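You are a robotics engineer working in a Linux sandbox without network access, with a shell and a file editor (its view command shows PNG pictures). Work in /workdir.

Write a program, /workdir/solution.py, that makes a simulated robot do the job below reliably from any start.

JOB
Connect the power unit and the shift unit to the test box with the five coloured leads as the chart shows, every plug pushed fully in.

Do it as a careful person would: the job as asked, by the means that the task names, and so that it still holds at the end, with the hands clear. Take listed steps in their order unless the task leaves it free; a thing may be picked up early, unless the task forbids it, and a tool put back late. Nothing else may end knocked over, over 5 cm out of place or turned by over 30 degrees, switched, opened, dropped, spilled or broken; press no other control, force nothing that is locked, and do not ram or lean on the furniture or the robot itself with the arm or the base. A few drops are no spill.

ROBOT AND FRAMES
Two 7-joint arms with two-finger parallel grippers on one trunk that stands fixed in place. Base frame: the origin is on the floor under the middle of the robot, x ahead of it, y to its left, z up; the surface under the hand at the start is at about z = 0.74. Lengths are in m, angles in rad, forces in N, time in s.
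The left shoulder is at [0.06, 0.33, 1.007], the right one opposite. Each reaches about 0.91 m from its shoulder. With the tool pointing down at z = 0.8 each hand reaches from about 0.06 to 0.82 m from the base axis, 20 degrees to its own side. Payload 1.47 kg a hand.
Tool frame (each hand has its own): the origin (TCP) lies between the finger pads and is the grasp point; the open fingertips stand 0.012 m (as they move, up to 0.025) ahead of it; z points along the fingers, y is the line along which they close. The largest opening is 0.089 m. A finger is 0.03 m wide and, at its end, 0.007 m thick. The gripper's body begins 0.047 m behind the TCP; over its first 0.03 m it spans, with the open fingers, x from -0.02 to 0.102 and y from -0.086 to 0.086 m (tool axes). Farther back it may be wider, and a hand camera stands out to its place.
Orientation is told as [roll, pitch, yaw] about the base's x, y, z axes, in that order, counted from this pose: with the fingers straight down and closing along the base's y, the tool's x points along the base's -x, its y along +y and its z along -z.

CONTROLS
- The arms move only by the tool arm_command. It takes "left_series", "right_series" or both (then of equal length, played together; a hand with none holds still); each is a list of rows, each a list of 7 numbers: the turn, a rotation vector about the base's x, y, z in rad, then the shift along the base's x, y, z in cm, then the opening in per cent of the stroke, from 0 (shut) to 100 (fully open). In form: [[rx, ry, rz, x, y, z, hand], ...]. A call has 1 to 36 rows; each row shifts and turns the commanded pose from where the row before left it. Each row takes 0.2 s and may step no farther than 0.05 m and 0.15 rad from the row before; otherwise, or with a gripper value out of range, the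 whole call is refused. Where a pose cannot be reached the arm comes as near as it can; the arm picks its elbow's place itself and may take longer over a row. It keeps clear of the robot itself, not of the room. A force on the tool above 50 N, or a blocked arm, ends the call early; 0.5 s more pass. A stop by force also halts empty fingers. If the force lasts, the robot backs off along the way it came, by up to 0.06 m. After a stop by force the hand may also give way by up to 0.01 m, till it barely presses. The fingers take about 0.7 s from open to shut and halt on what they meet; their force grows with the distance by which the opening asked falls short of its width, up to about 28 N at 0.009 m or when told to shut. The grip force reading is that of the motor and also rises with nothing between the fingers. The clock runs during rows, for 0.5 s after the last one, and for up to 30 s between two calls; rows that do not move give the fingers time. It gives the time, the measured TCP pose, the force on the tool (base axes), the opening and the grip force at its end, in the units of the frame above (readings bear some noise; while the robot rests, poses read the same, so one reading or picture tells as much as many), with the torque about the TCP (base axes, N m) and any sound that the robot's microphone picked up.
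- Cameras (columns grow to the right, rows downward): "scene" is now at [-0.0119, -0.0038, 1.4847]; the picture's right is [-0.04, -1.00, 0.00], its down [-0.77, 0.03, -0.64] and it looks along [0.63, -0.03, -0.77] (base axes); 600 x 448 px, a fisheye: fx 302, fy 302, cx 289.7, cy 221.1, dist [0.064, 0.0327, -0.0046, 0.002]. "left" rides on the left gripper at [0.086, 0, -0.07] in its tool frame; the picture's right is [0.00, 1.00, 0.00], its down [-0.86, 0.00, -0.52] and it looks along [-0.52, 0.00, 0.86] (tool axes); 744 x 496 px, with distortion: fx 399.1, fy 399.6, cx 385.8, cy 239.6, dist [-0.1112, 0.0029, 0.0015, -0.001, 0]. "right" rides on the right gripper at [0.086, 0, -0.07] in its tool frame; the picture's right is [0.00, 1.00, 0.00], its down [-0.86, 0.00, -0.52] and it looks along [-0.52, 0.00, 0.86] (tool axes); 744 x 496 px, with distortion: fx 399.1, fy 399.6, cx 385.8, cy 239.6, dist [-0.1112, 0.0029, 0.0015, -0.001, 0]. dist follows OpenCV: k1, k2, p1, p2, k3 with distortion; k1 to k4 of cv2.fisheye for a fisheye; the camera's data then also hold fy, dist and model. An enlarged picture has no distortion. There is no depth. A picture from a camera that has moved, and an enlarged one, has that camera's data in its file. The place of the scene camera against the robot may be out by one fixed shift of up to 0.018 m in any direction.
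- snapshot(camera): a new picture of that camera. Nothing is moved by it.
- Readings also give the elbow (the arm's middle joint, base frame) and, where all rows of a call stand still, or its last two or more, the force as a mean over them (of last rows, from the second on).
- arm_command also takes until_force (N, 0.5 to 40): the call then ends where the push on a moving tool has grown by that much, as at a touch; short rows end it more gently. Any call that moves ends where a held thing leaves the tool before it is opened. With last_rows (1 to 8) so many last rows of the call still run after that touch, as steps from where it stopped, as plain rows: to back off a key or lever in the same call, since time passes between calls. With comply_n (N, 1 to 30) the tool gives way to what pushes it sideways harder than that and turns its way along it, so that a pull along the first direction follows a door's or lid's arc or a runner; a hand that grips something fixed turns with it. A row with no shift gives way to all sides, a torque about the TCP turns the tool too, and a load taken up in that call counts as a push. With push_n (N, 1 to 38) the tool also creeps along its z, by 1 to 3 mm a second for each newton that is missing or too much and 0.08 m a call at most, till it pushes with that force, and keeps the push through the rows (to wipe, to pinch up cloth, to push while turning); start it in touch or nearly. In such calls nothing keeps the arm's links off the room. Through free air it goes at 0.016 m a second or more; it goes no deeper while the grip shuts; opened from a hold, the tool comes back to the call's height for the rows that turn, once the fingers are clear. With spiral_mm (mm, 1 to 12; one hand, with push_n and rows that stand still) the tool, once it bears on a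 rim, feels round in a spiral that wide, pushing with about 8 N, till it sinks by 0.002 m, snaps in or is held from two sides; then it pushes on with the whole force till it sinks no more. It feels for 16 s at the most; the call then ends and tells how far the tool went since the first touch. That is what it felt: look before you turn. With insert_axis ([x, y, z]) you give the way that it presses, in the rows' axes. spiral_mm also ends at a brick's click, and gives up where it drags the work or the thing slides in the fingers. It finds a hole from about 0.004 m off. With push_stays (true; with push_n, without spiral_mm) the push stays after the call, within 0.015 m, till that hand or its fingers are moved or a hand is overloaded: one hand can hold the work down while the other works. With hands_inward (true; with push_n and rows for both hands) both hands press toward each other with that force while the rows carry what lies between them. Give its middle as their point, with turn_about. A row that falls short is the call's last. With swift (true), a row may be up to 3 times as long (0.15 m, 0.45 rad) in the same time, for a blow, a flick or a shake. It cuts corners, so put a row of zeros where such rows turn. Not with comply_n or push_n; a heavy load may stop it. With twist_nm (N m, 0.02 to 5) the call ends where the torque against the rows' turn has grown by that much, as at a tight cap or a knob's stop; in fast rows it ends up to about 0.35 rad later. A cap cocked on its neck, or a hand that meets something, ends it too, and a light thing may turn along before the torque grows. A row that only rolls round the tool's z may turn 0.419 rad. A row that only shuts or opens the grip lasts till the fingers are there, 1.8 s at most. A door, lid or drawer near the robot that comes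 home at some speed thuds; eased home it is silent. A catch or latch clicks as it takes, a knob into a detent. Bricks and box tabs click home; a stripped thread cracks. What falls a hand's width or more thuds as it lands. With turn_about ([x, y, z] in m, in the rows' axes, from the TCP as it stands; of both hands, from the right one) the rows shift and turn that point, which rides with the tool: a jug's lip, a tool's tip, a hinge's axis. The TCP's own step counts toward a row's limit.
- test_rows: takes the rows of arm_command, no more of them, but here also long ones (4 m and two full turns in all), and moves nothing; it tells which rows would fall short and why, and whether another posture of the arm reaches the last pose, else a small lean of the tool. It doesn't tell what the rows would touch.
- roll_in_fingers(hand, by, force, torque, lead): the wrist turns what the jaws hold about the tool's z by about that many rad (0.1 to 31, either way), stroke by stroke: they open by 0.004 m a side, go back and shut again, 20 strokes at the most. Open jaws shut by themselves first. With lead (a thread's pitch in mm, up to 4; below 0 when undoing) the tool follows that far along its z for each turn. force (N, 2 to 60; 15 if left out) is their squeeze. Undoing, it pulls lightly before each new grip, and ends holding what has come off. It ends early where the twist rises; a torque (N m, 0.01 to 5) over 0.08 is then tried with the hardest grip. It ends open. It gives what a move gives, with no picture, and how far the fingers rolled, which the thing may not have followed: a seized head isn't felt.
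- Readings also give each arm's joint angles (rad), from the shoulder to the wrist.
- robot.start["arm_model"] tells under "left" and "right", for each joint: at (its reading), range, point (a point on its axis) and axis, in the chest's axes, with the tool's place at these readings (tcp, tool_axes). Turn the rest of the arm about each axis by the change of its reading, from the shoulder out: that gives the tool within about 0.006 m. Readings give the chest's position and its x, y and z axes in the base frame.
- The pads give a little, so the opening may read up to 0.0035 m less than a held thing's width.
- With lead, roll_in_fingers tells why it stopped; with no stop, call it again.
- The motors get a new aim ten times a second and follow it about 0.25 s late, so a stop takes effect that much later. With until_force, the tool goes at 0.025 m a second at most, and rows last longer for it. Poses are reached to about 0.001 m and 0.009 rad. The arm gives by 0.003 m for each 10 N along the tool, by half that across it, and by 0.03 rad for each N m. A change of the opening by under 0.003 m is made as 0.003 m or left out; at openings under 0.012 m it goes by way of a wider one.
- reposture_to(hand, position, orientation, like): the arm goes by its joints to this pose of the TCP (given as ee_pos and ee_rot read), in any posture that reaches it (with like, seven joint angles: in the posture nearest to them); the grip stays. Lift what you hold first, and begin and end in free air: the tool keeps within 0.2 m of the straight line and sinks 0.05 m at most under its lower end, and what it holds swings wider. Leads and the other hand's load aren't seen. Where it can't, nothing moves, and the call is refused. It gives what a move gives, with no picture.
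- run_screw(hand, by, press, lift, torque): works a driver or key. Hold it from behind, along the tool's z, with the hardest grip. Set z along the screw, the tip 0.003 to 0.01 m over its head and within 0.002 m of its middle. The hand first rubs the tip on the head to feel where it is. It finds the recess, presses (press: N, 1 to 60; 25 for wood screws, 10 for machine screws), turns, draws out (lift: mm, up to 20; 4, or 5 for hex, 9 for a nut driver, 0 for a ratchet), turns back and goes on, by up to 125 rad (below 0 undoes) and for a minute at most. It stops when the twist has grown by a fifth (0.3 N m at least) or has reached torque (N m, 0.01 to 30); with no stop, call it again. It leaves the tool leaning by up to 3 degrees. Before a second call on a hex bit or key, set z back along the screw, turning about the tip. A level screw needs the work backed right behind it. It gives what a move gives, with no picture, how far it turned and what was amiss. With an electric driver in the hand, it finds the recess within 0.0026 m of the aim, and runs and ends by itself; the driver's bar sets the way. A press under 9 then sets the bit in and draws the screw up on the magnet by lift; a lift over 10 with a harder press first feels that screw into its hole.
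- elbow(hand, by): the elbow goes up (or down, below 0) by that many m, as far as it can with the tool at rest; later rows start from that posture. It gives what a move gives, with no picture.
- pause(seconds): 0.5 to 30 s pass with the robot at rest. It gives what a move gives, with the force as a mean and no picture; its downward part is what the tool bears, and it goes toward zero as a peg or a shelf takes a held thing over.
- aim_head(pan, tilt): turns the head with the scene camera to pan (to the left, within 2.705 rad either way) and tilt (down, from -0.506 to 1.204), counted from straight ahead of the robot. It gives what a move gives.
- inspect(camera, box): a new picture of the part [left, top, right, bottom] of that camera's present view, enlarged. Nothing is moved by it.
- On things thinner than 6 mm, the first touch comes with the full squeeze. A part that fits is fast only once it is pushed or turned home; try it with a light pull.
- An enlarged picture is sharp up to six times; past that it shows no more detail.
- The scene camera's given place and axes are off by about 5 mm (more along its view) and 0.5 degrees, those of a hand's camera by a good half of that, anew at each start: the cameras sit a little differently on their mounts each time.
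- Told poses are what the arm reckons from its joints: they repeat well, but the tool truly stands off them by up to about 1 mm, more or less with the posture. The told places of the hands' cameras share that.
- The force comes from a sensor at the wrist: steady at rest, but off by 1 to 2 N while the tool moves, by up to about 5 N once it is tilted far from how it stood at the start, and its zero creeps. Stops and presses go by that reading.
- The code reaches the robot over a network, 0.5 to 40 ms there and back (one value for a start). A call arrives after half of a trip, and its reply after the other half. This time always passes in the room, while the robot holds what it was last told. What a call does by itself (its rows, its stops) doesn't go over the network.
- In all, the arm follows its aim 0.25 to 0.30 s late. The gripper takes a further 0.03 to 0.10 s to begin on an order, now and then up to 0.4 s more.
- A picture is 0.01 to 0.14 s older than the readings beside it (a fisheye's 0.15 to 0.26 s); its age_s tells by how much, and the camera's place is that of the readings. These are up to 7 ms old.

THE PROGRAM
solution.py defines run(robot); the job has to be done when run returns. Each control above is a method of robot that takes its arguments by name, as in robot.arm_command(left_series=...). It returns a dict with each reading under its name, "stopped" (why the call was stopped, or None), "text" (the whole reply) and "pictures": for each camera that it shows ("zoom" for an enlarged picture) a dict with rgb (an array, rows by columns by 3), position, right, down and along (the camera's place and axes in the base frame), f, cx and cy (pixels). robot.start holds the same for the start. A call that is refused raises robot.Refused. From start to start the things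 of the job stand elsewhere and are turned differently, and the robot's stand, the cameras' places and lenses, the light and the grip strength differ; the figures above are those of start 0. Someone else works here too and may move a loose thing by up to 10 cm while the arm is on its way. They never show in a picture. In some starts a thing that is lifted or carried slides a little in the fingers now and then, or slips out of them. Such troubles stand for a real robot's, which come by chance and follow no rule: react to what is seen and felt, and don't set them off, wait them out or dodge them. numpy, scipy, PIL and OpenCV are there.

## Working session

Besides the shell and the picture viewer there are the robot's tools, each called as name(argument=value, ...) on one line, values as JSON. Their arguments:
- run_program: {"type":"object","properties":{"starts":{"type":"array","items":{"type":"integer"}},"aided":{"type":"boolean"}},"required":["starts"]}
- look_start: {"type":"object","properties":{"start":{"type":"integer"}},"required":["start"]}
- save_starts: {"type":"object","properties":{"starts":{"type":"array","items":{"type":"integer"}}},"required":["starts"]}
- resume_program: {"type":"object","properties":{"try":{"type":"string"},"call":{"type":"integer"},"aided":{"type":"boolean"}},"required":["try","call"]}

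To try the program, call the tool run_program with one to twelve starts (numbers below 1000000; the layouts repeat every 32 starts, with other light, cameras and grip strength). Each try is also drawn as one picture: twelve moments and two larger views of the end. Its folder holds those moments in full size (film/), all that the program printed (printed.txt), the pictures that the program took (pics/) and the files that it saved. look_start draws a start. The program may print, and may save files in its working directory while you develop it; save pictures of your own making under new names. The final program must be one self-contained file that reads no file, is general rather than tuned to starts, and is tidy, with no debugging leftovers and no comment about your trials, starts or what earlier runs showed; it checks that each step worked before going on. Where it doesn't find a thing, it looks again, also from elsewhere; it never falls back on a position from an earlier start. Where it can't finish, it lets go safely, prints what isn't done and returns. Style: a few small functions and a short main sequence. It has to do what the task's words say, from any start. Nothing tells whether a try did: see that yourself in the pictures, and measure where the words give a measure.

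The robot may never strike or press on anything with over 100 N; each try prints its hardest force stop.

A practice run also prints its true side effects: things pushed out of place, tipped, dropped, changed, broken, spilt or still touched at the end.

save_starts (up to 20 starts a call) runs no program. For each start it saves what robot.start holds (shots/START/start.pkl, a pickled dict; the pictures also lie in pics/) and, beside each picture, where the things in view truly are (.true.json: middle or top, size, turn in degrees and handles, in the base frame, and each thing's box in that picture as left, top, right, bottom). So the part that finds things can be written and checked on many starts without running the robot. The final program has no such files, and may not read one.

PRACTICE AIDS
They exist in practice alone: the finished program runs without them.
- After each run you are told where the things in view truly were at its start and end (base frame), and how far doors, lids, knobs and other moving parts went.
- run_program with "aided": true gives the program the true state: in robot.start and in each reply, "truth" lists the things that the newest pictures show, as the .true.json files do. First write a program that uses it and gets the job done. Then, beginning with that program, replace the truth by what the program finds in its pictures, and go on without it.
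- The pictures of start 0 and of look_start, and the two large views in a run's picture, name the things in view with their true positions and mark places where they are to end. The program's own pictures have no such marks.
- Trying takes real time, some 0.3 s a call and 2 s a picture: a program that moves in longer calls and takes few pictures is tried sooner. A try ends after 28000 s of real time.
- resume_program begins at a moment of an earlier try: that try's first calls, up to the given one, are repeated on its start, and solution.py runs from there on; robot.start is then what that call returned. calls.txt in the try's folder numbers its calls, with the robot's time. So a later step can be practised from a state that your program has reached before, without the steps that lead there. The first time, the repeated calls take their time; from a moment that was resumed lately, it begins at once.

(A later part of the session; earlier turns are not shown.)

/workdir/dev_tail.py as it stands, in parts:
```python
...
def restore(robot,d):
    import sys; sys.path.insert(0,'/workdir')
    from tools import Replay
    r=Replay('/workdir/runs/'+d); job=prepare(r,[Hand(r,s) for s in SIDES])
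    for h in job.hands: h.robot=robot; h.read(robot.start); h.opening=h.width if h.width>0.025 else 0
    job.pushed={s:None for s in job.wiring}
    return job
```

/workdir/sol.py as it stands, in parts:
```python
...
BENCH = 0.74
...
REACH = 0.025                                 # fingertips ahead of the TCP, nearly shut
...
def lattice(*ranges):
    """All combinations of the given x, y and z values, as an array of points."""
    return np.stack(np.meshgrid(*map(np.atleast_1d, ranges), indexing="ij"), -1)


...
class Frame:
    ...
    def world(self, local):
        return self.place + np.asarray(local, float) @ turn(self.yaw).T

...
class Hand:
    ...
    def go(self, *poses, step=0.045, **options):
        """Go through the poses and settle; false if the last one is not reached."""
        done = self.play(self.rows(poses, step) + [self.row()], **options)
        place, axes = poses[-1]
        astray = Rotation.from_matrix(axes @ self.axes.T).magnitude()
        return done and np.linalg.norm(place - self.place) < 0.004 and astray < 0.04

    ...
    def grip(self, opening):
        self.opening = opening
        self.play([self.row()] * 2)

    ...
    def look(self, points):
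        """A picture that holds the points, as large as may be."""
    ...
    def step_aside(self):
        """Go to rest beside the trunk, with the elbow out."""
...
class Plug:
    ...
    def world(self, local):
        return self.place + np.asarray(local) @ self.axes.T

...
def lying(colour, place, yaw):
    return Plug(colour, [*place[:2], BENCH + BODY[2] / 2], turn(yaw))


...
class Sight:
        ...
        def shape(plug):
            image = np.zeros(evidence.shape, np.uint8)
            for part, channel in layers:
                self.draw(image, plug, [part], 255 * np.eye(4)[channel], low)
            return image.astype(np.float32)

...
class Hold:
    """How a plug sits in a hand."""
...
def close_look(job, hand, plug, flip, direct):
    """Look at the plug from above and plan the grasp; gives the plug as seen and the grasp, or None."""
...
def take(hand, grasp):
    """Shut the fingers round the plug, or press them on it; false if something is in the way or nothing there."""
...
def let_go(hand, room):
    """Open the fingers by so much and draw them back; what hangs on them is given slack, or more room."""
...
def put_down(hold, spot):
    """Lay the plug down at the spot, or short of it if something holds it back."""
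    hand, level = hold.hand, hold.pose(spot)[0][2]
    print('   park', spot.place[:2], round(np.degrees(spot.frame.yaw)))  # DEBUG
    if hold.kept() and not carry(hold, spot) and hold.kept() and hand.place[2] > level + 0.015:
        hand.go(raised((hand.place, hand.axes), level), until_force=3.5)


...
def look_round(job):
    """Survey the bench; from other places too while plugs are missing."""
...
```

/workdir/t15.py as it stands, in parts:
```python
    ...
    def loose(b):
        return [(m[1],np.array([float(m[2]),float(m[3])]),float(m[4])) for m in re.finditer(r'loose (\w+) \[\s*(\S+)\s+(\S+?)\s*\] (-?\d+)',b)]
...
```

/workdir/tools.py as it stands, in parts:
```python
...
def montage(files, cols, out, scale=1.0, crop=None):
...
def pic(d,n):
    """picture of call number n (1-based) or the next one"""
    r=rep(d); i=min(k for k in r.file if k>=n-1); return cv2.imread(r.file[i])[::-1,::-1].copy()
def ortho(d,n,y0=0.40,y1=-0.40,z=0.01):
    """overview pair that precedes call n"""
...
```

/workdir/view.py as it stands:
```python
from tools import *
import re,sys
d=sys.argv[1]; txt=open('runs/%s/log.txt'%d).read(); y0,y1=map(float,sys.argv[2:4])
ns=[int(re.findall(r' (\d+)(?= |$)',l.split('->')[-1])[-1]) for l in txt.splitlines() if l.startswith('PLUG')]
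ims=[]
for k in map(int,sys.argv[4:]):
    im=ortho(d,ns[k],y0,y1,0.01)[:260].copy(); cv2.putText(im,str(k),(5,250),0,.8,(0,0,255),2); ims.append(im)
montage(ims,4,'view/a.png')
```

```bash
cd /workdir && python3 - <<'E'
from tools import *
ims=[pic('037_start178',n) for n in (88,253,317,409)]
ims=[cv2.resize(i,None,fx=500/i.shape[0],fy=500/i.shape[0],interpolation=cv2.INTER_AREA) for i in ims]
ims+= [cv2.resize(ortho('037_start178',n,0.35,-0.1,0.01),None,fx=1.6,fy=1.6) for n in (251,315)]
montage(ims,2,'view/a.png')
E
python3 brief.py 037 174 | sed -E 's/\| check [a-z]+ -[0-9][^|]*//g' | cut -c1-210
```

```text
== runs/037_start174
2 black right [-0.061 -0.294] -6 -> -0.245 85 | close [ 6.7 -11.4] 173.1 0.79 d=[-0.3 4.4 0. ] dyaw=163 tilt=90 | grasp None
3 black right [-0.056 -0.296] -171 -> -0.245 96  INDIRECT | close [ 3.3 13. ] 162.7 0.56 d=[-10.9 -0.1 0. ] dyaw=-22 tilt=90 | grasp None
4 unplug white 105 | park [ 0.457 -0.370] 0 | carry [ 0.452 -0.370 0.780] [ 0.452 -0.370 0.767] 0.018 
5 black right [-0.095 -0.302] -37 -> -0.245 120 | close [1.3 1.4] 2.9 0.76 d=[1.1 7.6 0. ] dyaw=-19 tilt=90 | grasp (94, 7.0, -0.0, False, 'lift') | down 0.009  
6 black right [-0.095 -0.301] -37 -> -0.245 133 | close [1.5 0.9] 2.4 0.76 d=[1.3 7.5 0. ] dyaw=-18 tilt=90 | grasp (95, -1.0, -0.0, False, 'slide') | press 0.013 True | shove [ 0. 25.] [-0. 25.] 
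7 black right [-0.090 -0.281] -28 -> -0.245 149 | close [ 1.8 -0.9] 0.3 0.83 d=[3.8 5.4 0. ] dyaw=-18 tilt=90 | grasp (92, 11.0, -0.0, False, 'lift') | down 0.008  
8 black right [-0.090 -0.281] -28 -> -0.245 162 | close [1.6 0.2] 2.0 0.82 d=[4.3 4.4 0. ] dyaw=-20 tilt=90 | grasp (94, -91.0, 17.0, False, 'drag') | width 0.004 | shove [ 0. 25.] [ 0. 26.]
9 black right [-0.091 -0.256] -28 -> -0.245 177 | close [ 1.2 -0.2] 0.4 0.81 d=[4.3 5.4 0. ] dyaw=-20 tilt=90 | grasp (92, 19.0, 0.0, False, 'lift') | down 0.008  
10 black right [-0.091 -0.256] -27 -> -0.245 190 | close [ 1.6 -0.3] 0.1 0.81 d=[4. 5.3 0. ] dyaw=-20 tilt=90 | grasp (93, -91.0, 16.0, False, 'drag') | width 0.004 | shove [ 0. 25.] [ 1. 27.] 
11 black right [-0.090 -0.232] -25 -> -0.245 205 | close [-0.1 -0.5] -0.4 0.79 d=[6.2 5. 0. ] dyaw=-20 tilt=90 | grasp (92, 19.0, 0.0, False, 'lift') | down 0.008  
12 black right [-0.090 -0.232] -25 -> -0.245 218 | close [-0.4 -0.7] -1.1 0.79 d=[6.3 5.3 0. ] dyaw=-19 tilt=90 | grasp (94, -91.0, 14.0, False, 'drag') | down 0.000  | width 0.004 | shove [ 0. 25.] [ 0. 26.]
13 black right [-0.088 -0.203] -19 -> -0.245 233 | close [-0.2 -0.1] -0.7 0.8 d=[6.2 5.7 0. ] dyaw=-19 tilt=90 | grasp (91, 19.0, -0.0, False, 'lift') | down 0.008  
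14 black right [-0.088 -0.204] -19 -> -0.245 246 | close [-1.6 0.3] -0.3 0.8 d=[6.7 5.5 0. ] dyaw=-19 tilt=90 | grasp (93, -86.0, 15.0, False, 'drag') | down 0.000  | width 0.004 | shove [ 0. 25.] [-1. 26.] 
15 black right [-0.086 -0.179] -16 -> -0.245 261 | close [-1.5 0.4] -0.8 0.8 d=[9. 3.9 0. ] dyaw=-17 tilt=90 | grasp (93, 19.0, -0.0, False, 'lift') | down 0.008  
16 black right [-0.085 -0.179] -16 -> -0.245 274 | close [-1.9 0.2] -0.5 0.8 d=[8.6 3.5 0. ] dyaw=-18 tilt=90 | grasp (95, -1.0, 0.0, False, 'slide') | press 0.013 True | shove [ 0. 25.] [1. 9.] : the force on 
17 black right [-0.088 -0.178] 2 -> -0.245 290 | close [1.4 1.7] 167.6 0.85 d=[-2.3 6.3 0. ] dyaw=161 tilt=90 | grasp (126, -21.0, -0.0, False, 'lift') | down 0.008 
18 black right [-0.085 -0.174] -12 -> -0.245 303 | close [-2.3 0.6] -0.8 0.81 d=[9.5 3.7 0. ] dyaw=-17 tilt=90 | grasp (102, -86.0, 15.0, False, 'drag') | down 0.0  | width 0.004 | shove [-13. 50.] [-11. 53.] 
19 black right [-0.089 -0.130] -9 -> -0.09 319 | close [0.8 0.5] 1.0 0.56 d=[-11.5 -14.3 0. ] dyaw=-22 tilt=90 | grasp (100, -1.0, 5.0, False, 'slide') | press 0.013 True | shove [13. 38.] [12. 35.]
20 black right [-0.058 -0.101] -13 -> -0.09 336 | grasp (102, -5.0, 5.0, False, 'slide') | press 0.013 True | shove [-12. 25.] [-4. 10.] : the force on the tool changed by as mu
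21 black right [-0.100 -0.139] -30 -> -0.245 352 
22 black right [-0.030 -0.129] 40 -> -0.09 372 | grasp (111, 15.0, 5.0, False, 'slide') | press 0.013 True | shove [-37. 13.] [-29. 9.] : the force on the tool changed by as mu 
23 black right [-0.022 -0.133] 42 -> -0.09 388 | grasp (149, 7.0, 5.0, False, 'slide') | press 0.013 True | shove [-37. 25.] [-36. 23.] 
24 black right [-0.022 -0.118] 44 -> -0.09 405 | grasp (108, -5.0, 0.0, [0.0, 6.0], 'slide') | swept [ 0.1 -0. ] None | press 0.013 True | shove [-37. 13.] [-7. 1.] the force on the tool passed its limit 
25 black right [-0.022 -0.117] 43 -> -0.09 424 | grasp (151, -9.0, -0.0, [-6.0, 6.0], 'slide') | swept [0. 0.] None | press 0.013 True | shove [-37. 13.] [-36. 12.] 
26 black right [-0.022 -0.114] 43 -> -0.09 444 | grasp (139, -1.0, -0.0, False, 'slide') | press 0.013 True | shove [-37. 13.] [-34. 12.] : the force on the tool changed by as mu 
27 black right [-0.023  -0.111] 42 -> -0.09 460 | grasp (136, -43.0, -0.0, [-0.0, 12.0], 'drag') | swept [-0.7 0.1] None | down 0.000  | width 0.003 | shove [-37. 13.] [-35. 12.] 
28 white right [-0.023 -0.128] 21 -> -0.295 479 | close [ 2.4 -2. ] -5.2 0.42 d=[-3.5 1.2 2. ] dyaw=34 tilt=79 | grasp (102, -94.0, -11.0, [-12.0, 12.0], 'drag') | swept [0. 0.6] None | down 0.000  | width 0.00
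29 black right [-0.047 -0.113] 32 -> -0.09 499 | grasp (141, -1.0, 5.0, False, 'slide') | press 0.013 True | shove [-25. 13.] [-25. 11.] 
30 black right [-0.051 -0.103] 38 -> -0.09 515 | grasp (182, -1.0, 5.0, False, 'slide') | press 0.013 True | shove [-25. 13.] [-26. 12.] 
32 black right [-0.057 -0.095] 45 -> -0.09 548 | grasp (108, -1.0, 5.0, [0.0, 6.0], 'slide') | swept [ 0.3 -0.4] None | press 0.013 True | shove [-37. 0.] [-17. -0.] : the force on the tool changed by as mu 
33 white right [-0.039 -0.103] 41 -> -0.295 567 | close [ 0.5 -0.5] 0.4 0.78 d=[-0.6 0.2 2. ] dyaw=1 tilt=81 | grasp (114, -25.0, -5.0, False, 'slide') | press 0.013 True | shove [-25. -50.] [-23. -50.] 
35 blue right [-0.077 -0.018] -5 -> -0.195 600 
36 blue left [-0.078  0.020] 54 -> -0.0 620 
37 black right [-0.042 -0.106] 30 -> -0.09 641 | grasp (135, -38.0, -0.0, [6.0, 12.0], 'drag') | down 0.002  | swept [ 0.2 -0.3] None | down 0.005  
38 red left [-0.105  0.222] 8 -> 0.045 658 
39 red left [-0.103  0.262] 61 -> 0.263 679 
40 yellow left [-0.095  0.163] 16 -> 0.207 700 
41 yellow left [-0.053  0.102] -20 -> 0.09 721 
42 white right [-0.028 -0.117] 13 -> -0.295 742 | close [ 0.9 -0.4] -0.1 0.44 d=[-0.6 -1.3 2. ] dyaw=23 tilt=83 | grasp None 
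44 unplug white 762 | park [ 0.519 -0.108 ] 0 | check white 18.4 19.3 0.48 d=[-12.5 -6.5 -34.6] dyaw=9 tilt=90 
45 black right [-0.040 -0.108] 33 -> -0.09 778 | grasp (110, 19.0, 5.0, False, 'slide') | press 0.013 True | shove [-50. 13.] [-52. 11.] | check white 18.1 18.7 0.48 d=[-12.5 -6.5 -34.6] dyaw=9 tilt=90 
47 white right [-0.030 -0.052] 9 -> -0.045 814 
48 white right [-0.028 -0.108 ] 13 -> -0.295 835 | close [ 1.7 -0.8] -0.9 0.46 d=[-1.8 -1.1 2. ] dyaw=22 tilt=82 | grasp None 
51 unplug white 865 | park [ 0.519 -0.108 ] 0 | check white 17.8 18.9 0.47 d=[-11.5 -6.5 -34.6] dyaw=9 tilt=90 
52 white right [-0.030 -0.052] 9 -> -0.045 881 
53 white right [-0.028 -0.108 ] 12 -> -0.295 902 | close [ 1.5 -0.4] -0.6 0.47 d=[-1.5 -1.5 2. ] dyaw=22 tilt=82 | grasp None 
56 unplug white 932 | park [ 0.519 -0.108 ] 0 | check white 19.0 19.3 0.48 d=[-13.5 -6.5 -34.6] dyaw=8 tilt=90 
57 white right [-0.032 -0.052] 9 -> -0.045 948 
58 white right [-0.028 -0.107] 12 -> -0.295 969 | close [ 1. -0.1] -0.4 0.47 d=[-1.4 -0.9 2. ] dyaw=22 tilt=82 | grasp None 
59 white right [-0.028 -0.108 ] 12 -> -0.295 979 | close [1. 0.] -0.3 0.47 d=[-1.2 -0.8 2. ] dyaw=22 tilt=82 | grasp None 
60 white right [-0.028 -0.107] 12 -> -0.295 989 | close [ 1.4 -0.4] -0.5 0.46 d=[-1.7 -0.8 2. ] dyaw=22 tilt=82 | grasp None 
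61 unplug white 999 | park [ 0.519 -0.108 ] 0 
62 white right [-0.035  -0.053] 8 -> -0.045 1015 
63 white right [-0.028 -0.107] 11 -> -0.295 1036 | close [1.5 0. ] 0.4 0.46 d=[-1.4 -1.1 2. ] dyaw=22 tilt=82 | grasp None 
66 unplug white 1066 | park [ 0.469 -0.145] 0 
67 white right [-0.035 -0.064] 4 -> -0.045 1082 | grasp (75, -38.0, 0.0, False, 'drag') | width 0.003 | shove [-25. 12.] [-25. 11.] 
68 white right [-0.045 -0.049] 11 -> -0.045 1098 
69 white right [-0.027 -0.111 ] 32 -> -0.295 1119 | close [ 1.1 -0.6] 0.4 0.83 d=[-1.4 1. 2. ] dyaw=0 tilt=81 | grasp (113, -25.0, -5.0, False, 'slide') | press 0.013 True | shove [-88. 0.] [-88. 0.] | Not done
```

View /workdir/view/a.png

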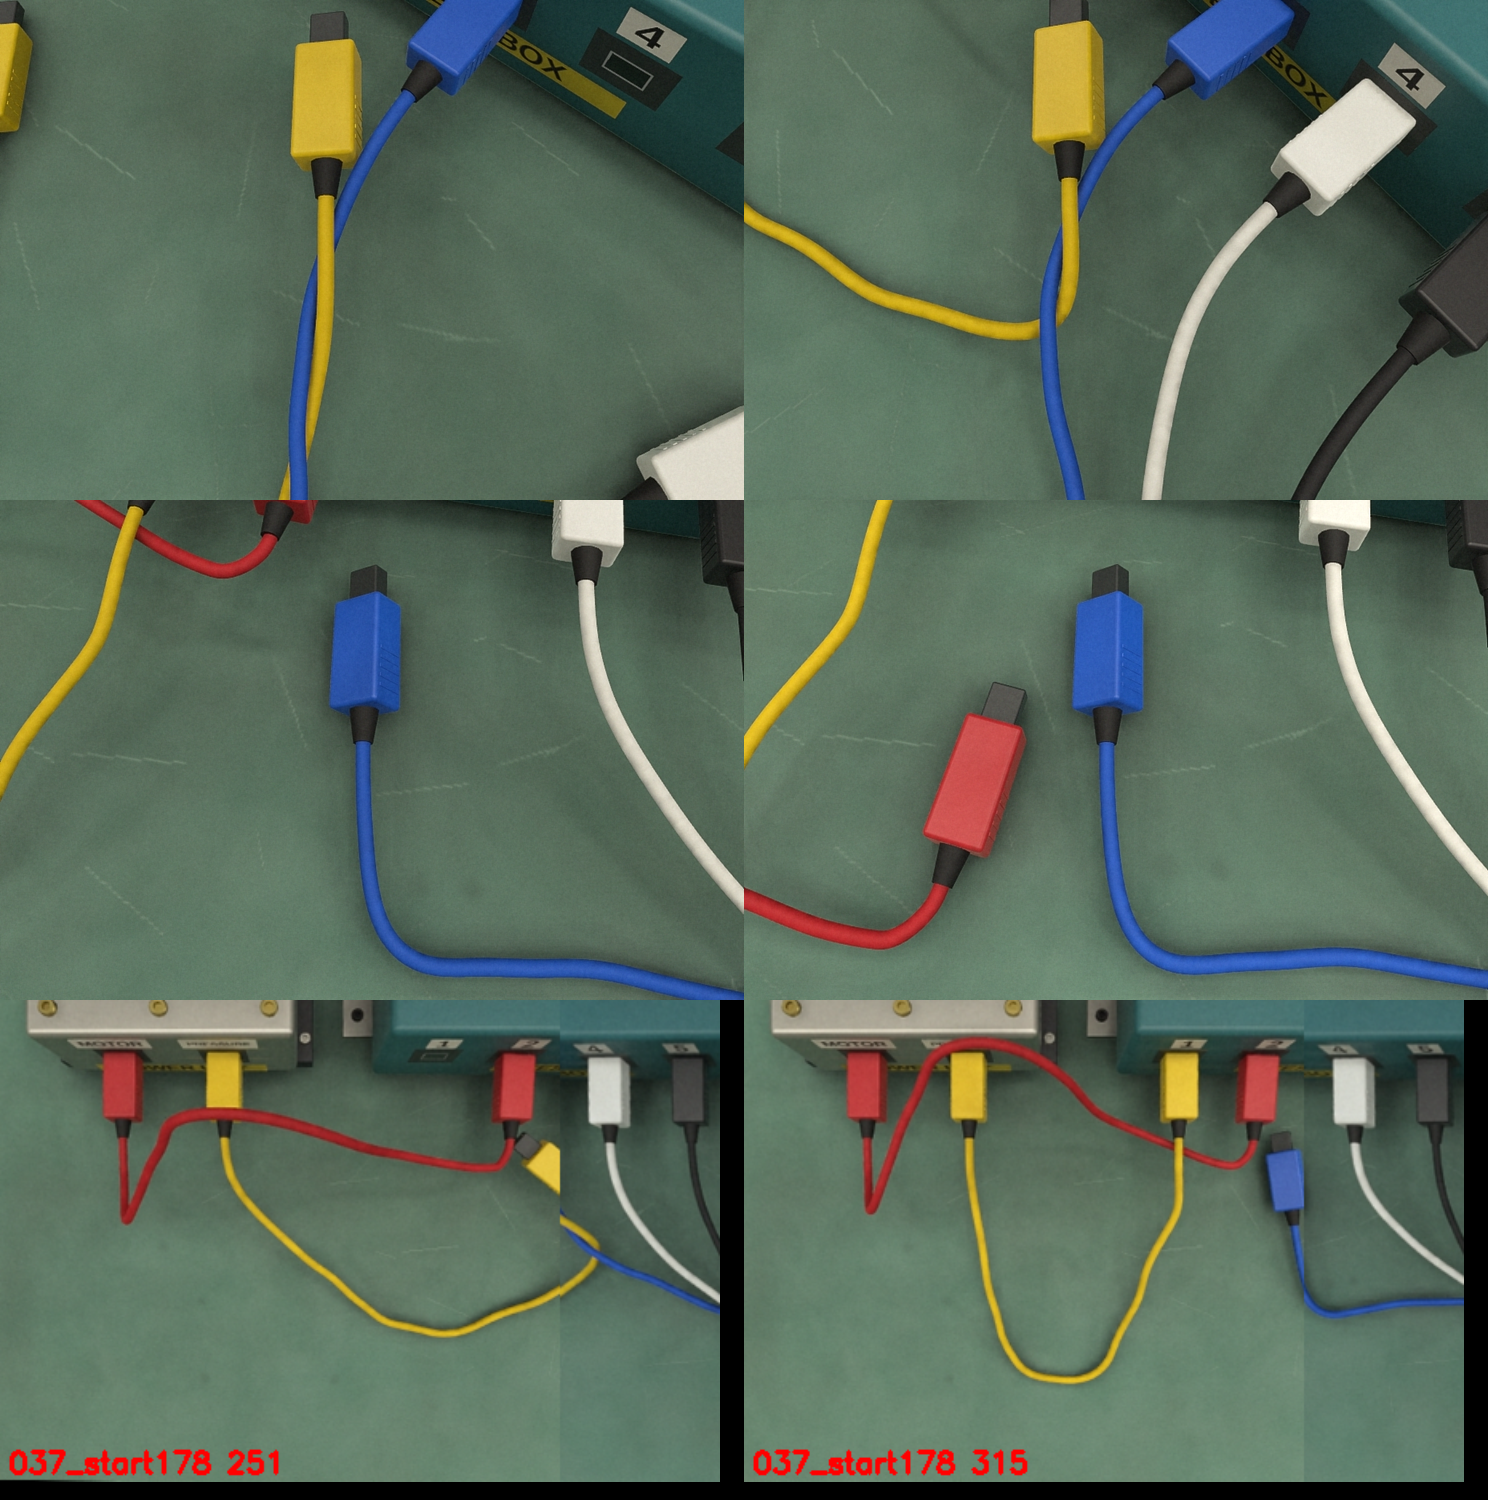

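```bash
cd /workdir && python3 view.py 037_start174 0.05 -0.40 0 1 2 4 5 7 15 19 20 21 22 28 34 42 45 48 && python3 - <<'E'
from tools import *
a=cv2.imread('view/a.png')
ims=[pic('037_start174',n) for n in (87,151,263,744)]
ims=[cv2.resize(i,(450,300),interpolation=cv2.INTER_AREA) for i in ims]
cv2.imwrite('view/a.png',np.vstack([a[:,:1800],np.hstack(ims)[:,:a.shape[1]]]) if a.shape[1]>=1800 else a)
E
```

```text
(no output)
```

View /workdir/view/a.png

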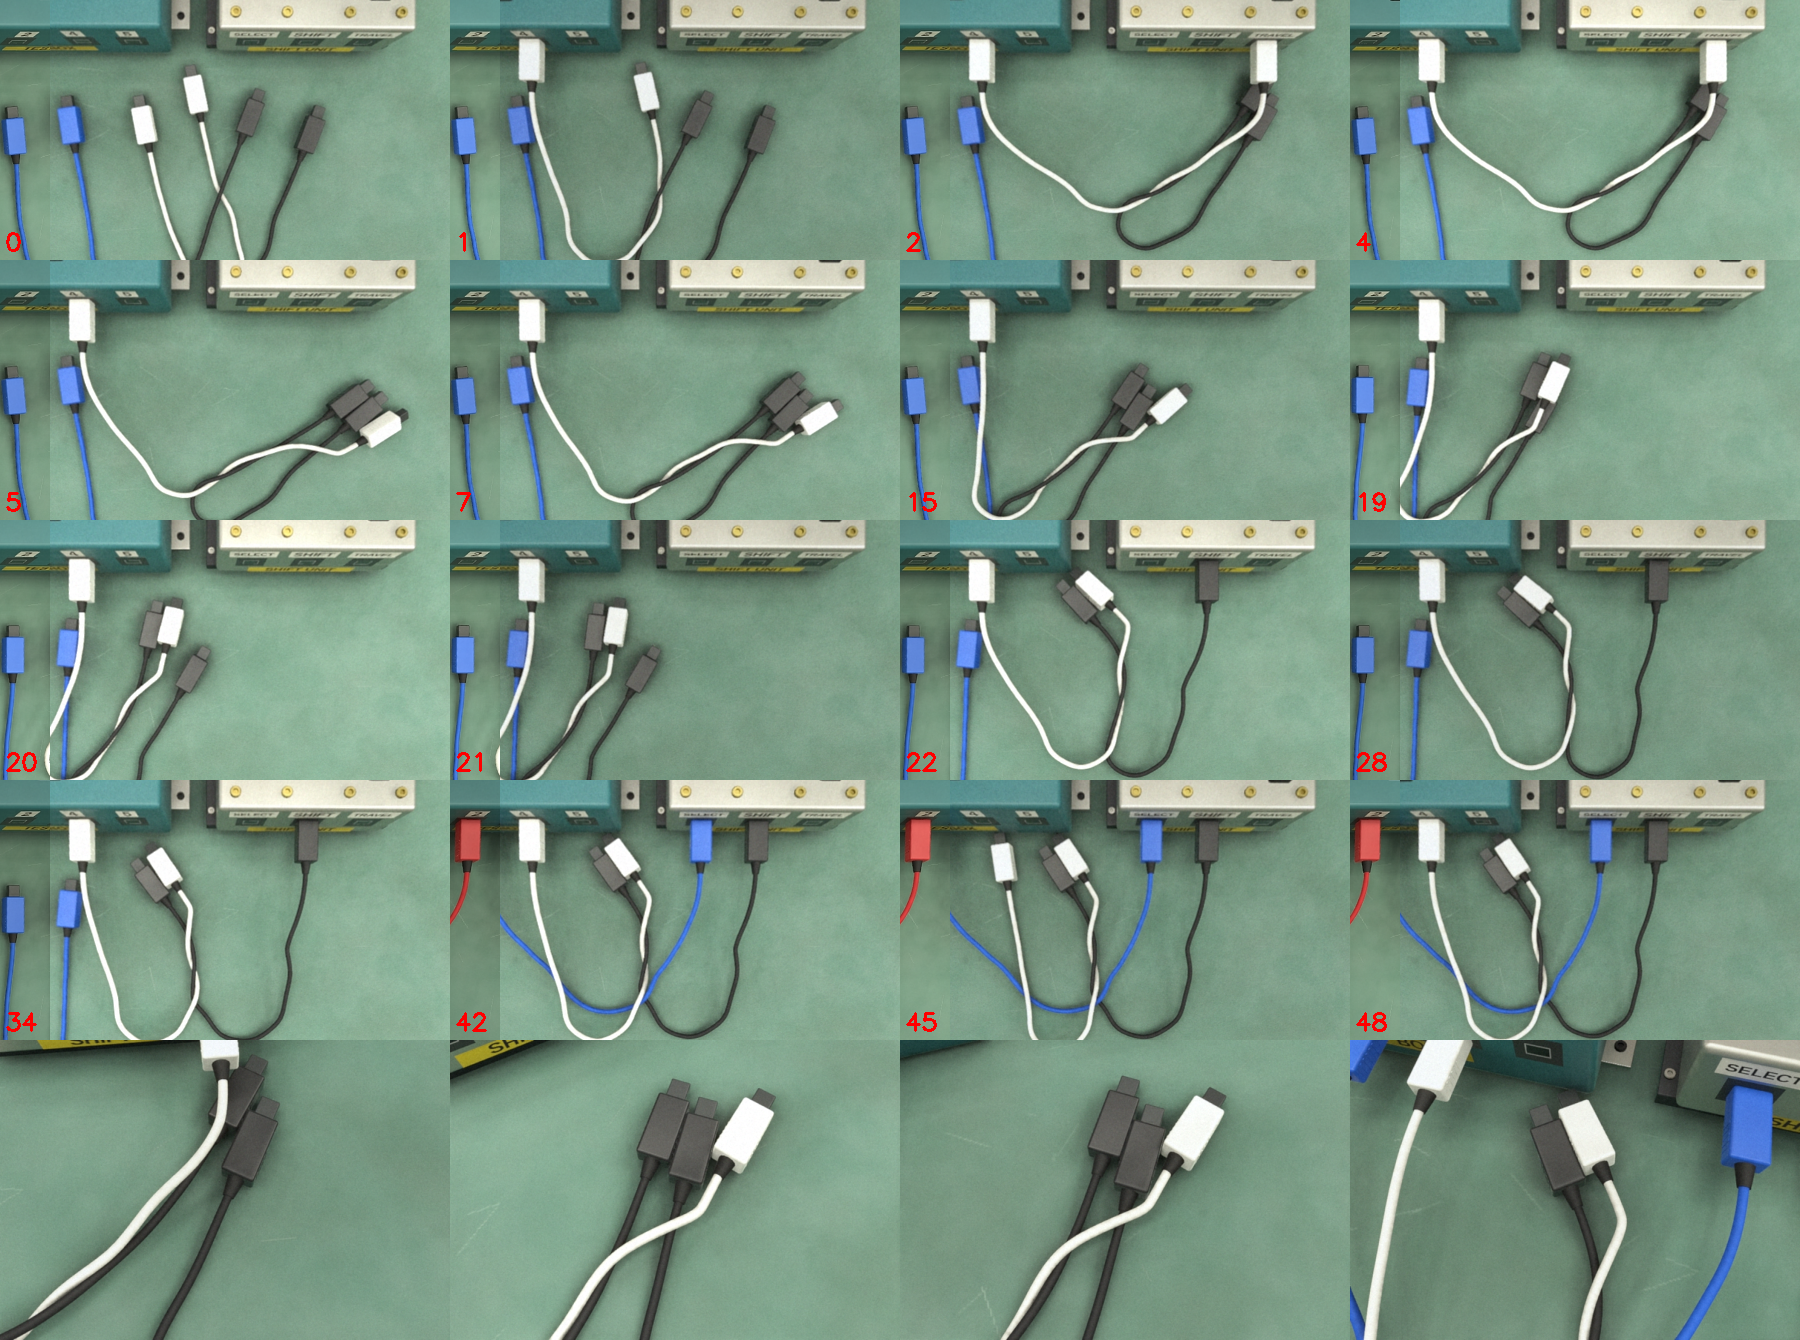

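```bash
cd /workdir && cat exp_tail.py; sed -n 312,317p runs/037_start178/calls.txt | cut -c1-150; cat > exp_tail.py <<'E'

def _run(robot):
    job=restore(robot,'037_start178')
    look_round(job)
    def state(tag):
        t=[t for t in REC.truth if t['name']=='blue plug']
        print('!',tag,[(np.round(x['centre'],3).tolist(),x['yaw'],x.get('tilt')) for x in t if x['centre'][2]<0.775])
    for dx,dy,yaw in ((-0.11,-0.03,0.0),(-0.14,0.01,0.0),(-0.12,0.02,0.7),(-0.12,-0.02,-0.5),(-0.065,0.015,0.2)):
        plug=job.loose[0]; hand=job.hands[0]; job.hands[1].step_aside()
        seen,grasp=close_look(job,hand,plug,0,True); state('before')
        if grasp and take(hand,grasp):
            print('!',grasp.use,hand.width)
            put_down(Hold(hand,seen),lying('blue',job.panel.world([dx,dy,0]),yaw))
        let_go(hand,0.028)
        look_round(job); state((dx,dy,yaw))
E
cat sol.py dev_tail.py exp_tail.py > solution.py
```

```text
def _run(robot):
    job = restore(robot, '035_start82')
    wire_up(job)
    for hand in job.hands: withdraw(hand)
    print('!', job.undone())
312 546.0 s inspect
313 546.0 s inspect
314 549.4 s arm_command
315 549.4 s test_rows
316 551.0 s arm_command
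317 551.0 s inspect
```

resume_program(try="037_start178", call=314, aided=true)

```text
start 178: the program ran to its end; ended at 724 s after 81 calls; force stops 0; side effects: none; picture: runs/038_start178/film.png
truly, at the start (base frame, m): red lead middle [0.315, 0.358, 0.743]; red plug middle [0.433, 0.393, 0.747], turned -87.0 degrees; red plug middle [0.436, 0.337, 0.747], turned -87.0 degrees; yellow lead middle [0.303, 0.163, 0.744]; yellow plug middle [0.418, 0.233, 0.747], turned -69.0 degrees; yellow plug middle [0.41, 0.173, 0.747], turned -61.0 degrees; blue lead middle [0.345, 0.1, 0.745]; blue plug middle [0.474, 0.077, 0.747], turned -89.0 degrees; blue plug middle [0.455, 0.131, 0.747], turned -93.0 degrees; white lead middle [0.348, 0.026, 0.745]; white plug middle [0.43, -0.065, 0.747], turned -127.0 degrees; white plug middle [0.462, -0.021, 0.747], turned -124.0 degrees; black lead middle [0.343, -0.161, 0.743]; black plug middle [0.455, -0.212, 0.747], turned -101.0 degrees; black plug middle [0.466, -0.157, 0.747], turned -101.0 degrees
truly, at the end (base frame, m): red lead middle [0.477, 0.274, 0.812]; red plug middle [0.513, 0.363, 0.782], turned -90.0 degrees; red plug middle [0.512, 0.146, 0.782], turned -93.0 degrees; yellow lead middle [0.398, 0.251, 0.762]; yellow plug middle [0.513, 0.307, 0.782], turned -90.0 degrees; yellow plug middle [0.513, 0.19, 0.782], turned -90.0 degrees; blue lead middle [0.398, -0.019, 0.754]; blue plug middle [0.513, -0.095, 0.782], turned -89.0 degrees; blue plug middle [0.463, 0.117, 0.751], turned -82.0 degrees; white lead middle [0.417, -0.064, 0.765]; white plug middle [0.513, -0.194, 0.782], turned -91.0 degrees; white plug middle [0.513, 0.055, 0.782], turned -89.0 degrees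; black lead middle [0.4, -0.068, 0.762]; black plug middle [0.513, -0.145, 0.782], turned -91.0 degrees; black plug middle [0.513, 0.01, 0.782], turned -90.0 degrees
! before [([0.464, 0.116, 0.751], -81.0, 90)]
! insert 0.0224
! (-0.11, -0.03, 0.0) [([0.479, 0.101, 0.751], -89.0, 90)]
! before [([0.479, 0.101, 0.751], -89.0, 90)]
! insert 0.0224
! (-0.14, 0.01, 0.0) [([0.408, 0.129, 0.751], -72.0, 90)]
! before [([0.408, 0.129, 0.751], -72.0, 90)]
! insert 0.022
! (-0.12, 0.02, 0.7) [([0.415, 0.125, 0.751], -61.0, 90)]
! before [([0.415, 0.125, 0.751], -61.0, 90)]
! insert 0.022
! (-0.12, -0.02, -0.5) [([0.445, 0.098, 0.751], -94.0, 90)]
! before [([0.445, 0.098, 0.751], -94.0, 90)]
! insert 0.022
! (-0.065, 0.015, 0.2) [([0.463, 0.117, 0.751], -82.0, 90)]
```

```bash
cd /workdir && cat > exp_tail.py <<'E'

def _run(robot):
    job=restore(robot,'037_start178')
    look_round(job)
    plug=job.loose[0]; hand=job.hands[0]; job.hands[1].step_aside()
    for roll in (0.45,-0.45,0.3,-0.3,0.6,-0.6):
        seen,grasp=close_look(job,hand,plug,0,True)
        if grasp and take(hand,grasp):
            w=hand.width
            hand.grip(0.025)
            middle=np.array([*hand.place[:2],BENCH+0.011])
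            axes=Rotation.from_rotvec(roll*seen.axes[:,0]).as_matrix()@hand.axes
            tip=0.0-0.012*(abs(roll)-0.45)+0.001
            ok=hand.go((middle-axes[:,2]*(REACH-tip),axes),until_force=3.5)
            f=hand.force.copy()
            hand.grip(0); w1=hand.width; robot.pause(seconds=1); hand.grip(0)
            print('!',roll,w,ok,f,w1,hand.width)
            hand.look(seen.world(lattice(*np.outer([0.045, 0.025, 0.015], [-1, 1]))))
        let_go(hand,0.008); plug=seen
E
cat sol.py dev_tail.py exp_tail.py > solution.py
```

```text
(no output)
```

resume_program(try="037_start178", call=314, aided=true)

```text
start 178: the program ran to its end; ended at 692 s after 85 calls; force stops 0; side effects: none; picture: runs/039_start178/film.png
truly, at the start (base frame, m): red lead middle [0.315, 0.358, 0.743]; red plug middle [0.433, 0.393, 0.747], turned -87.0 degrees; red plug middle [0.436, 0.337, 0.747], turned -87.0 degrees; yellow lead middle [0.303, 0.163, 0.744]; yellow plug middle [0.418, 0.233, 0.747], turned -69.0 degrees; yellow plug middle [0.41, 0.173, 0.747], turned -61.0 degrees; blue lead middle [0.345, 0.1, 0.745]; blue plug middle [0.474, 0.077, 0.747], turned -89.0 degrees; blue plug middle [0.455, 0.131, 0.747], turned -93.0 degrees; white lead middle [0.348, 0.026, 0.745]; white plug middle [0.43, -0.065, 0.747], turned -127.0 degrees; white plug middle [0.462, -0.021, 0.747], turned -124.0 degrees; black lead middle [0.343, -0.161, 0.743]; black plug middle [0.455, -0.212, 0.747], turned -101.0 degrees; black plug middle [0.466, -0.157, 0.747], turned -101.0 degrees
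truly, at the end (base frame, m): red lead middle [0.476, 0.274, 0.813]; red plug middle [0.513, 0.363, 0.782], turned -90.0 degrees; red plug middle [0.512, 0.146, 0.782], turned -93.0 degrees; yellow lead middle [0.398, 0.251, 0.762]; yellow plug middle [0.513, 0.307, 0.782], turned -90.0 degrees; yellow plug middle [0.513, 0.19, 0.782], turned -90.0 degrees; blue lead middle [0.398, -0.017, 0.755]; blue plug middle [0.513, -0.095, 0.782], turned -89.0 degrees; blue plug middle [0.464, 0.118, 0.751], turned -77.0 degrees; white lead middle [0.415, -0.066, 0.765]; white plug middle [0.513, -0.194, 0.782], turned -91.0 degrees; white plug middle [0.512, 0.054, 0.781], turned -87.0 degrees; black lead middle [0.4, -0.068, 0.762]; black plug middle [0.513, -0.145, 0.782], turned -90.0 degrees; black plug middle [0.513, 0.01, 0.782], turned -90.0 degrees
! 0.45 0.0228 True [-0.1  0.4  0.3] 0.016 0.016
! -0.45 0.0228 True [-0.1  0.3 -0.1] 0.0192 0.0192
! 0.3 0.0224 True [0.  0.6 0. ] 0.0163 0.016
! -0.3 0.0224 True [0.  0.2 0. ] 0.0192 0.0192
! 0.6 0.0228 False [0.1 1.5 2.2] 0.0152 0.0152
! -0.6 0.0228 True [0.  0.2 0.3] 0.0181 0.0181
```

```bash
cd /workdir && grep -c "^   roll" runs/*/log.txt | grep -v ":0"; grep -h "^   width" runs/0[23]*/log.txt | awk '{printf "%.3f\n",$2}' | sort | uniq -c; for f in $(grep -l "^   width 0.0\(19[5-9]\|2[0-4]\)" runs/0[23]*/log.txt); do echo $f $(grep -c "^   width 0.0\(19[5-9]\|2[0-4]\)" $f); done; for d in runs/03[1347]_*; do echo -n "${d#runs/}:$(grep -c ^PLUG $d/log.txt) "; done
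```

```text
runs/017_start8/log.txt:1
runs/022_start14/log.txt:1
runs/031_start40/log.txt:1
runs/033_start40/log.txt:1
runs/037_start72/log.txt:1
     29 0.000
      2 0.002
     34 0.003
     31 0.004
      2 0.006
      4 0.014
    633 0.018
     24 0.022
     18 0.023
runs/035_start114/log.txt 1
runs/037_start178/log.txt 30
runs/038_start178/log.txt 5
runs/039_start178/log.txt 6
031_start32:10 031_start34:12 031_start35:11 031_start36:18 031_start37:10 031_start38:17 031_start39:11 031_start40:33 031_start41:11 033_start40:14 033_start42:10 033_start43:11 033_start44:11 033_start45:11 033_start48:10 033_start49:12 033_start50:22 033_start51:11 033_start79:16 034_start34: 034_start82: 037_start111:12 037_start142:19 037_start146:18 037_start174:70 037_start178:70 037_start210:20 037_start68:15 037_start70:0 037_start72:11 037_start82:15 grep: runs/034_start34/log.txt: No such file or directory
grep: runs/034_start82/log.txt: No such file or directory
```

```bash
cd /workdir && python3 brief.py 037 72 | sed -E 's/\| check [a-z]+ -[0-9][^|]*//g' | cut -c1-250;  python3 brief.py 033 40 50 79| sed -E 's/\| check [a-z]+ -[0-9][^|]*//g' | cut -c1-200; python3 brief.py 035 114 | sed -E 's/\| check [a-z]+ -[0-9][^|]*//g' | cut -c1-200; ls shots | wc -l; ls shots | tr '\n' ' '
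```

```text
== runs/037_start72
4 blue right [-0.105  0.001] 13 -> -0.195 125 | close [ 1.4 -0.5] -0.6 0.55 d=[-3.3 -0. 2. ] dyaw=51 tilt=90 | width 0.013 | roll
9 blue right [-0.102 -0.015] 9 -> -0.195 227 | close [0.4 0.2] -0.9 0.88 d=[-1.8 -0.5 1. ] dyaw=180 tilt=93 | swept [-0.1 0.1] None | down 0.004  | fit 1 1.0 0.4 d=[-2.6 -0.5 0.8] dyaw=180 tilt=92 | fit 1 1.0 0.4 d=[-2.3 -0.3 1.3] dyaw=180 tilt=92
10 blue left [-0.134 -0.089] 87 -> 0.0 251 | close [1.3 0.9] 2.0 0.77 d=[-2.4 -0.2 3. ] dyaw=-179 tilt=79 | swept [-0.6 0.1] None | fit -11 0.63 2.8 d=[-1.7 0.8 2.5] dyaw=180 tilt=79 | fit -1 1.0 0.4 d=[-1.4 -1.6 0.9] dyaw=180 tilt=90 | All five lead
== runs/033_start40
4 blue right [-0.104  0.002] 13 -> -0.194 125 | width 0.014 | roll
5 blue right [-0.101  -0.017] 8 -> -0.194 143 | pushed 22 [-6.1 -0. -1. ] [] 0.017 None | pushed 28 [-5.5 0.2 -1. ] [] 0.017 it sank and bears again, or is held from two sides | pushed 32 [-4.8 0.1 -0
6 blue right [-0.126 -0.031] 4 -> -0.194 167 | pushed 22 [-5.8 -0.1 -0.8] [] 0.017 None | pushed 28 [-5.5 -0.1 -0.6] [] 0.017 it sank and bears again, or is held from two sides | pushed 32 [-0.6 -0.4 
7 blue left [-0.136 -0.085] 84 -> -0.0 189 | swept [ 0. -0.7] None | fit -10 0.75 5.2 | park [ 0.340 -0.060] 34
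8 blue left [-0.134 -0.061] 78 -> -0.0 209 | pushed 22 [-5.9 1.6 1.6] [] 0.017 it sank and bears again, or is held from two sides | pushed 28 [-4.3 2.4 1.1] [] 0.017 None | pushed 32 [-0.1 2.3 0.3] ['
13 reseat white 316 | pushed 25 [-0.1 0.4 -0.2] [] 0.017 None | All five leads are connected.
== runs/033_start50
8 white right [-0.099 -0.163] -35 -> -0.295 201 | swept [-0.1 -0.1] None
10 unplug blue 235 | park [0.393 0.100] 0 
11 blue left [-0.132   0.030] 26 -> -0.0 251 | grasp (79, 19.0, 0.0, False, 'lift') | park [0.418 0.108] 25 
13 yellow left [-0.162  0.032] 73 -> 0.207 288 | grasp (70, 7.0, -0.0, False, 'lift') | park [0.398 0.122] 21
15 yellow left [-0.207  0.087] 153 -> 0.207 327 FLIP INDIRECT | grasp (60, -5.0, 0.0, False, 'lift') | park [0.380 0.150] 104
16 yellow left [-0.159  0.091] 129 -> 0.207 343 | swept [ 0. -0.4] None | down 0.012 
17 yellow left [-0.153  0.100] 121 -> 0.207 360 | swept [-0.3 0.5] None | down 0.012 
18 yellow left [-0.155  0.103] 123 -> 0.207 377 | grasp (76, 3.0, 0.0, [0.0, 12.0], 'lift') | swept [-0.1 -0.2] None | down 0.012 
19 yellow left [-0.156   0.103] 123 -> 0.207 394 | swept [0.1 0.4] None | down 0.011 
20 yellow left [-0.156  0.103] 123 -> 0.207 411 | grasp (100, -1.0, 5.0, False, 'slide') | press 0.013 True | shove [ 0. -38.] [ -0. -11.] the force on the tool changed by as muc
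21 yellow left [-0.159  0.096] 126 -> 0.207 428 | fit -15 0.61 3.6 | All five leads are connected.
== runs/033_start79
3 black right [-0.108 -0.192] -33 -> -0.091 107 | swept [0.1 0.8] None
5 white right [-0.058 -0.193] -28 -> -0.296 152 | grasp (113, -38.0, 0.0, [0.0, 18.0], 'drag') | swept [ 0.3 -0.3] None | down 0.004  | width 0.0
6 white right [-0.062 -0.206] -31 -> -0.296 170 | grasp (107, 11.0, -5.0, False, 'slide') | press 0.013 True | shove [-88. -50.] [-73. -40.] : the force on the tool passed its limit
7 white right [-0.134 -0.236] -62 -> -0.296 189 | swept [-0.7 0. ] None | down 0.011 
8 white right [-0.127 -0.227] -60 -> -0.296 206 | swept [0. 0.] None | down 0.012 
9 white right [-0.121 -0.223] -56 -> -0.296 223 | swept [-1. 0.] None | down 0.011 
14 white right [-0.113 -0.220] -55 -> -0.296 324 | grasp (81, 3.0, -0.0, [0.0, -24.0], 'lift') | swept [-0.4 -0.2] None | park [ 0.338 -0.256] -4
15 white right [-0.123 -0.253] -36 -> -0.296 343 | All five leads are connected.
== runs/035_start114
5 white right [-0.099 -0.161] -36 -> -0.296 149 | swept [0.5 0.8] None
7 yellow left [-0.065  0.008] 58 -> 0.091 194 | close [19.8 9.3] -0.5 0.8 d=[-10.5 -2.9 24. ] dyaw=1 tilt=85
9 yellow left [-0.065  0.008] 59 -> 0.091 225 | close [19.6 9.1] -0.8 0.8 d=[-10.1 -2.9 24. ] dyaw=1 tilt=85
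10 unplug blue 235 | park [0.395 0.099] 0 
11 blue left [-0.132  0.026] 18 -> -0.0 251 | close [2.3 0.2] -1.1 0.85 d=[-0.5 -2.3 3. ] dyaw=-1 tilt=88 | grasp (73, 11.0, 0.0, False, 'lift') | width 0.021 
12 blue left [-0.133  0.034] 24 -> -0.0 266 | close [2.5 0.5] -1.0 0.85 d=[-0.6 -2.1 3. ] dyaw=-0 tilt=88 | grasp (84, 19.0, -0.0, [0.0, 0.0], 'lift') | swept [-0. 0.] None | park [0.418 0.110] 23 
13 blue left [-0.107  0.025] 22 -> -0.0 285 | close [1.2 1.2] -0.3 0.85 d=[-1. -2.8 2. ] dyaw=-0 tilt=88 | fit -2 1.0 0.0 d=[-0.2 -0.9 0.5] dyaw=-0 tilt=87 | fit -3 1.0 0.4 d=[ 0.2 -0.5 0.6] dyaw=0 ti
14 yellow left [-0.161  0.040] 72 -> 0.206 307 | close [-0.5 1.3] -0.1 0.77 d=[-0. -2.5 0. ] dyaw=-0 tilt=90
15 yellow left [-0.208  0.083] 124 -> 0.091 328 | close [0.7 1.7] 6.4 0.77 d=[-2.3 -1.3 2. ] dyaw=178 tilt=80 | fit -10 0.82 2.8 d=[-2. -0.7 2.1] dyaw=-180 tilt=80 | fit 1 1.0 -1.2 d=[-0. 0.4 0.3] dya
20
0 1 10 11 12 13 14 15 16 17 18 19 2 3 4 5 6 7 8 9 
```

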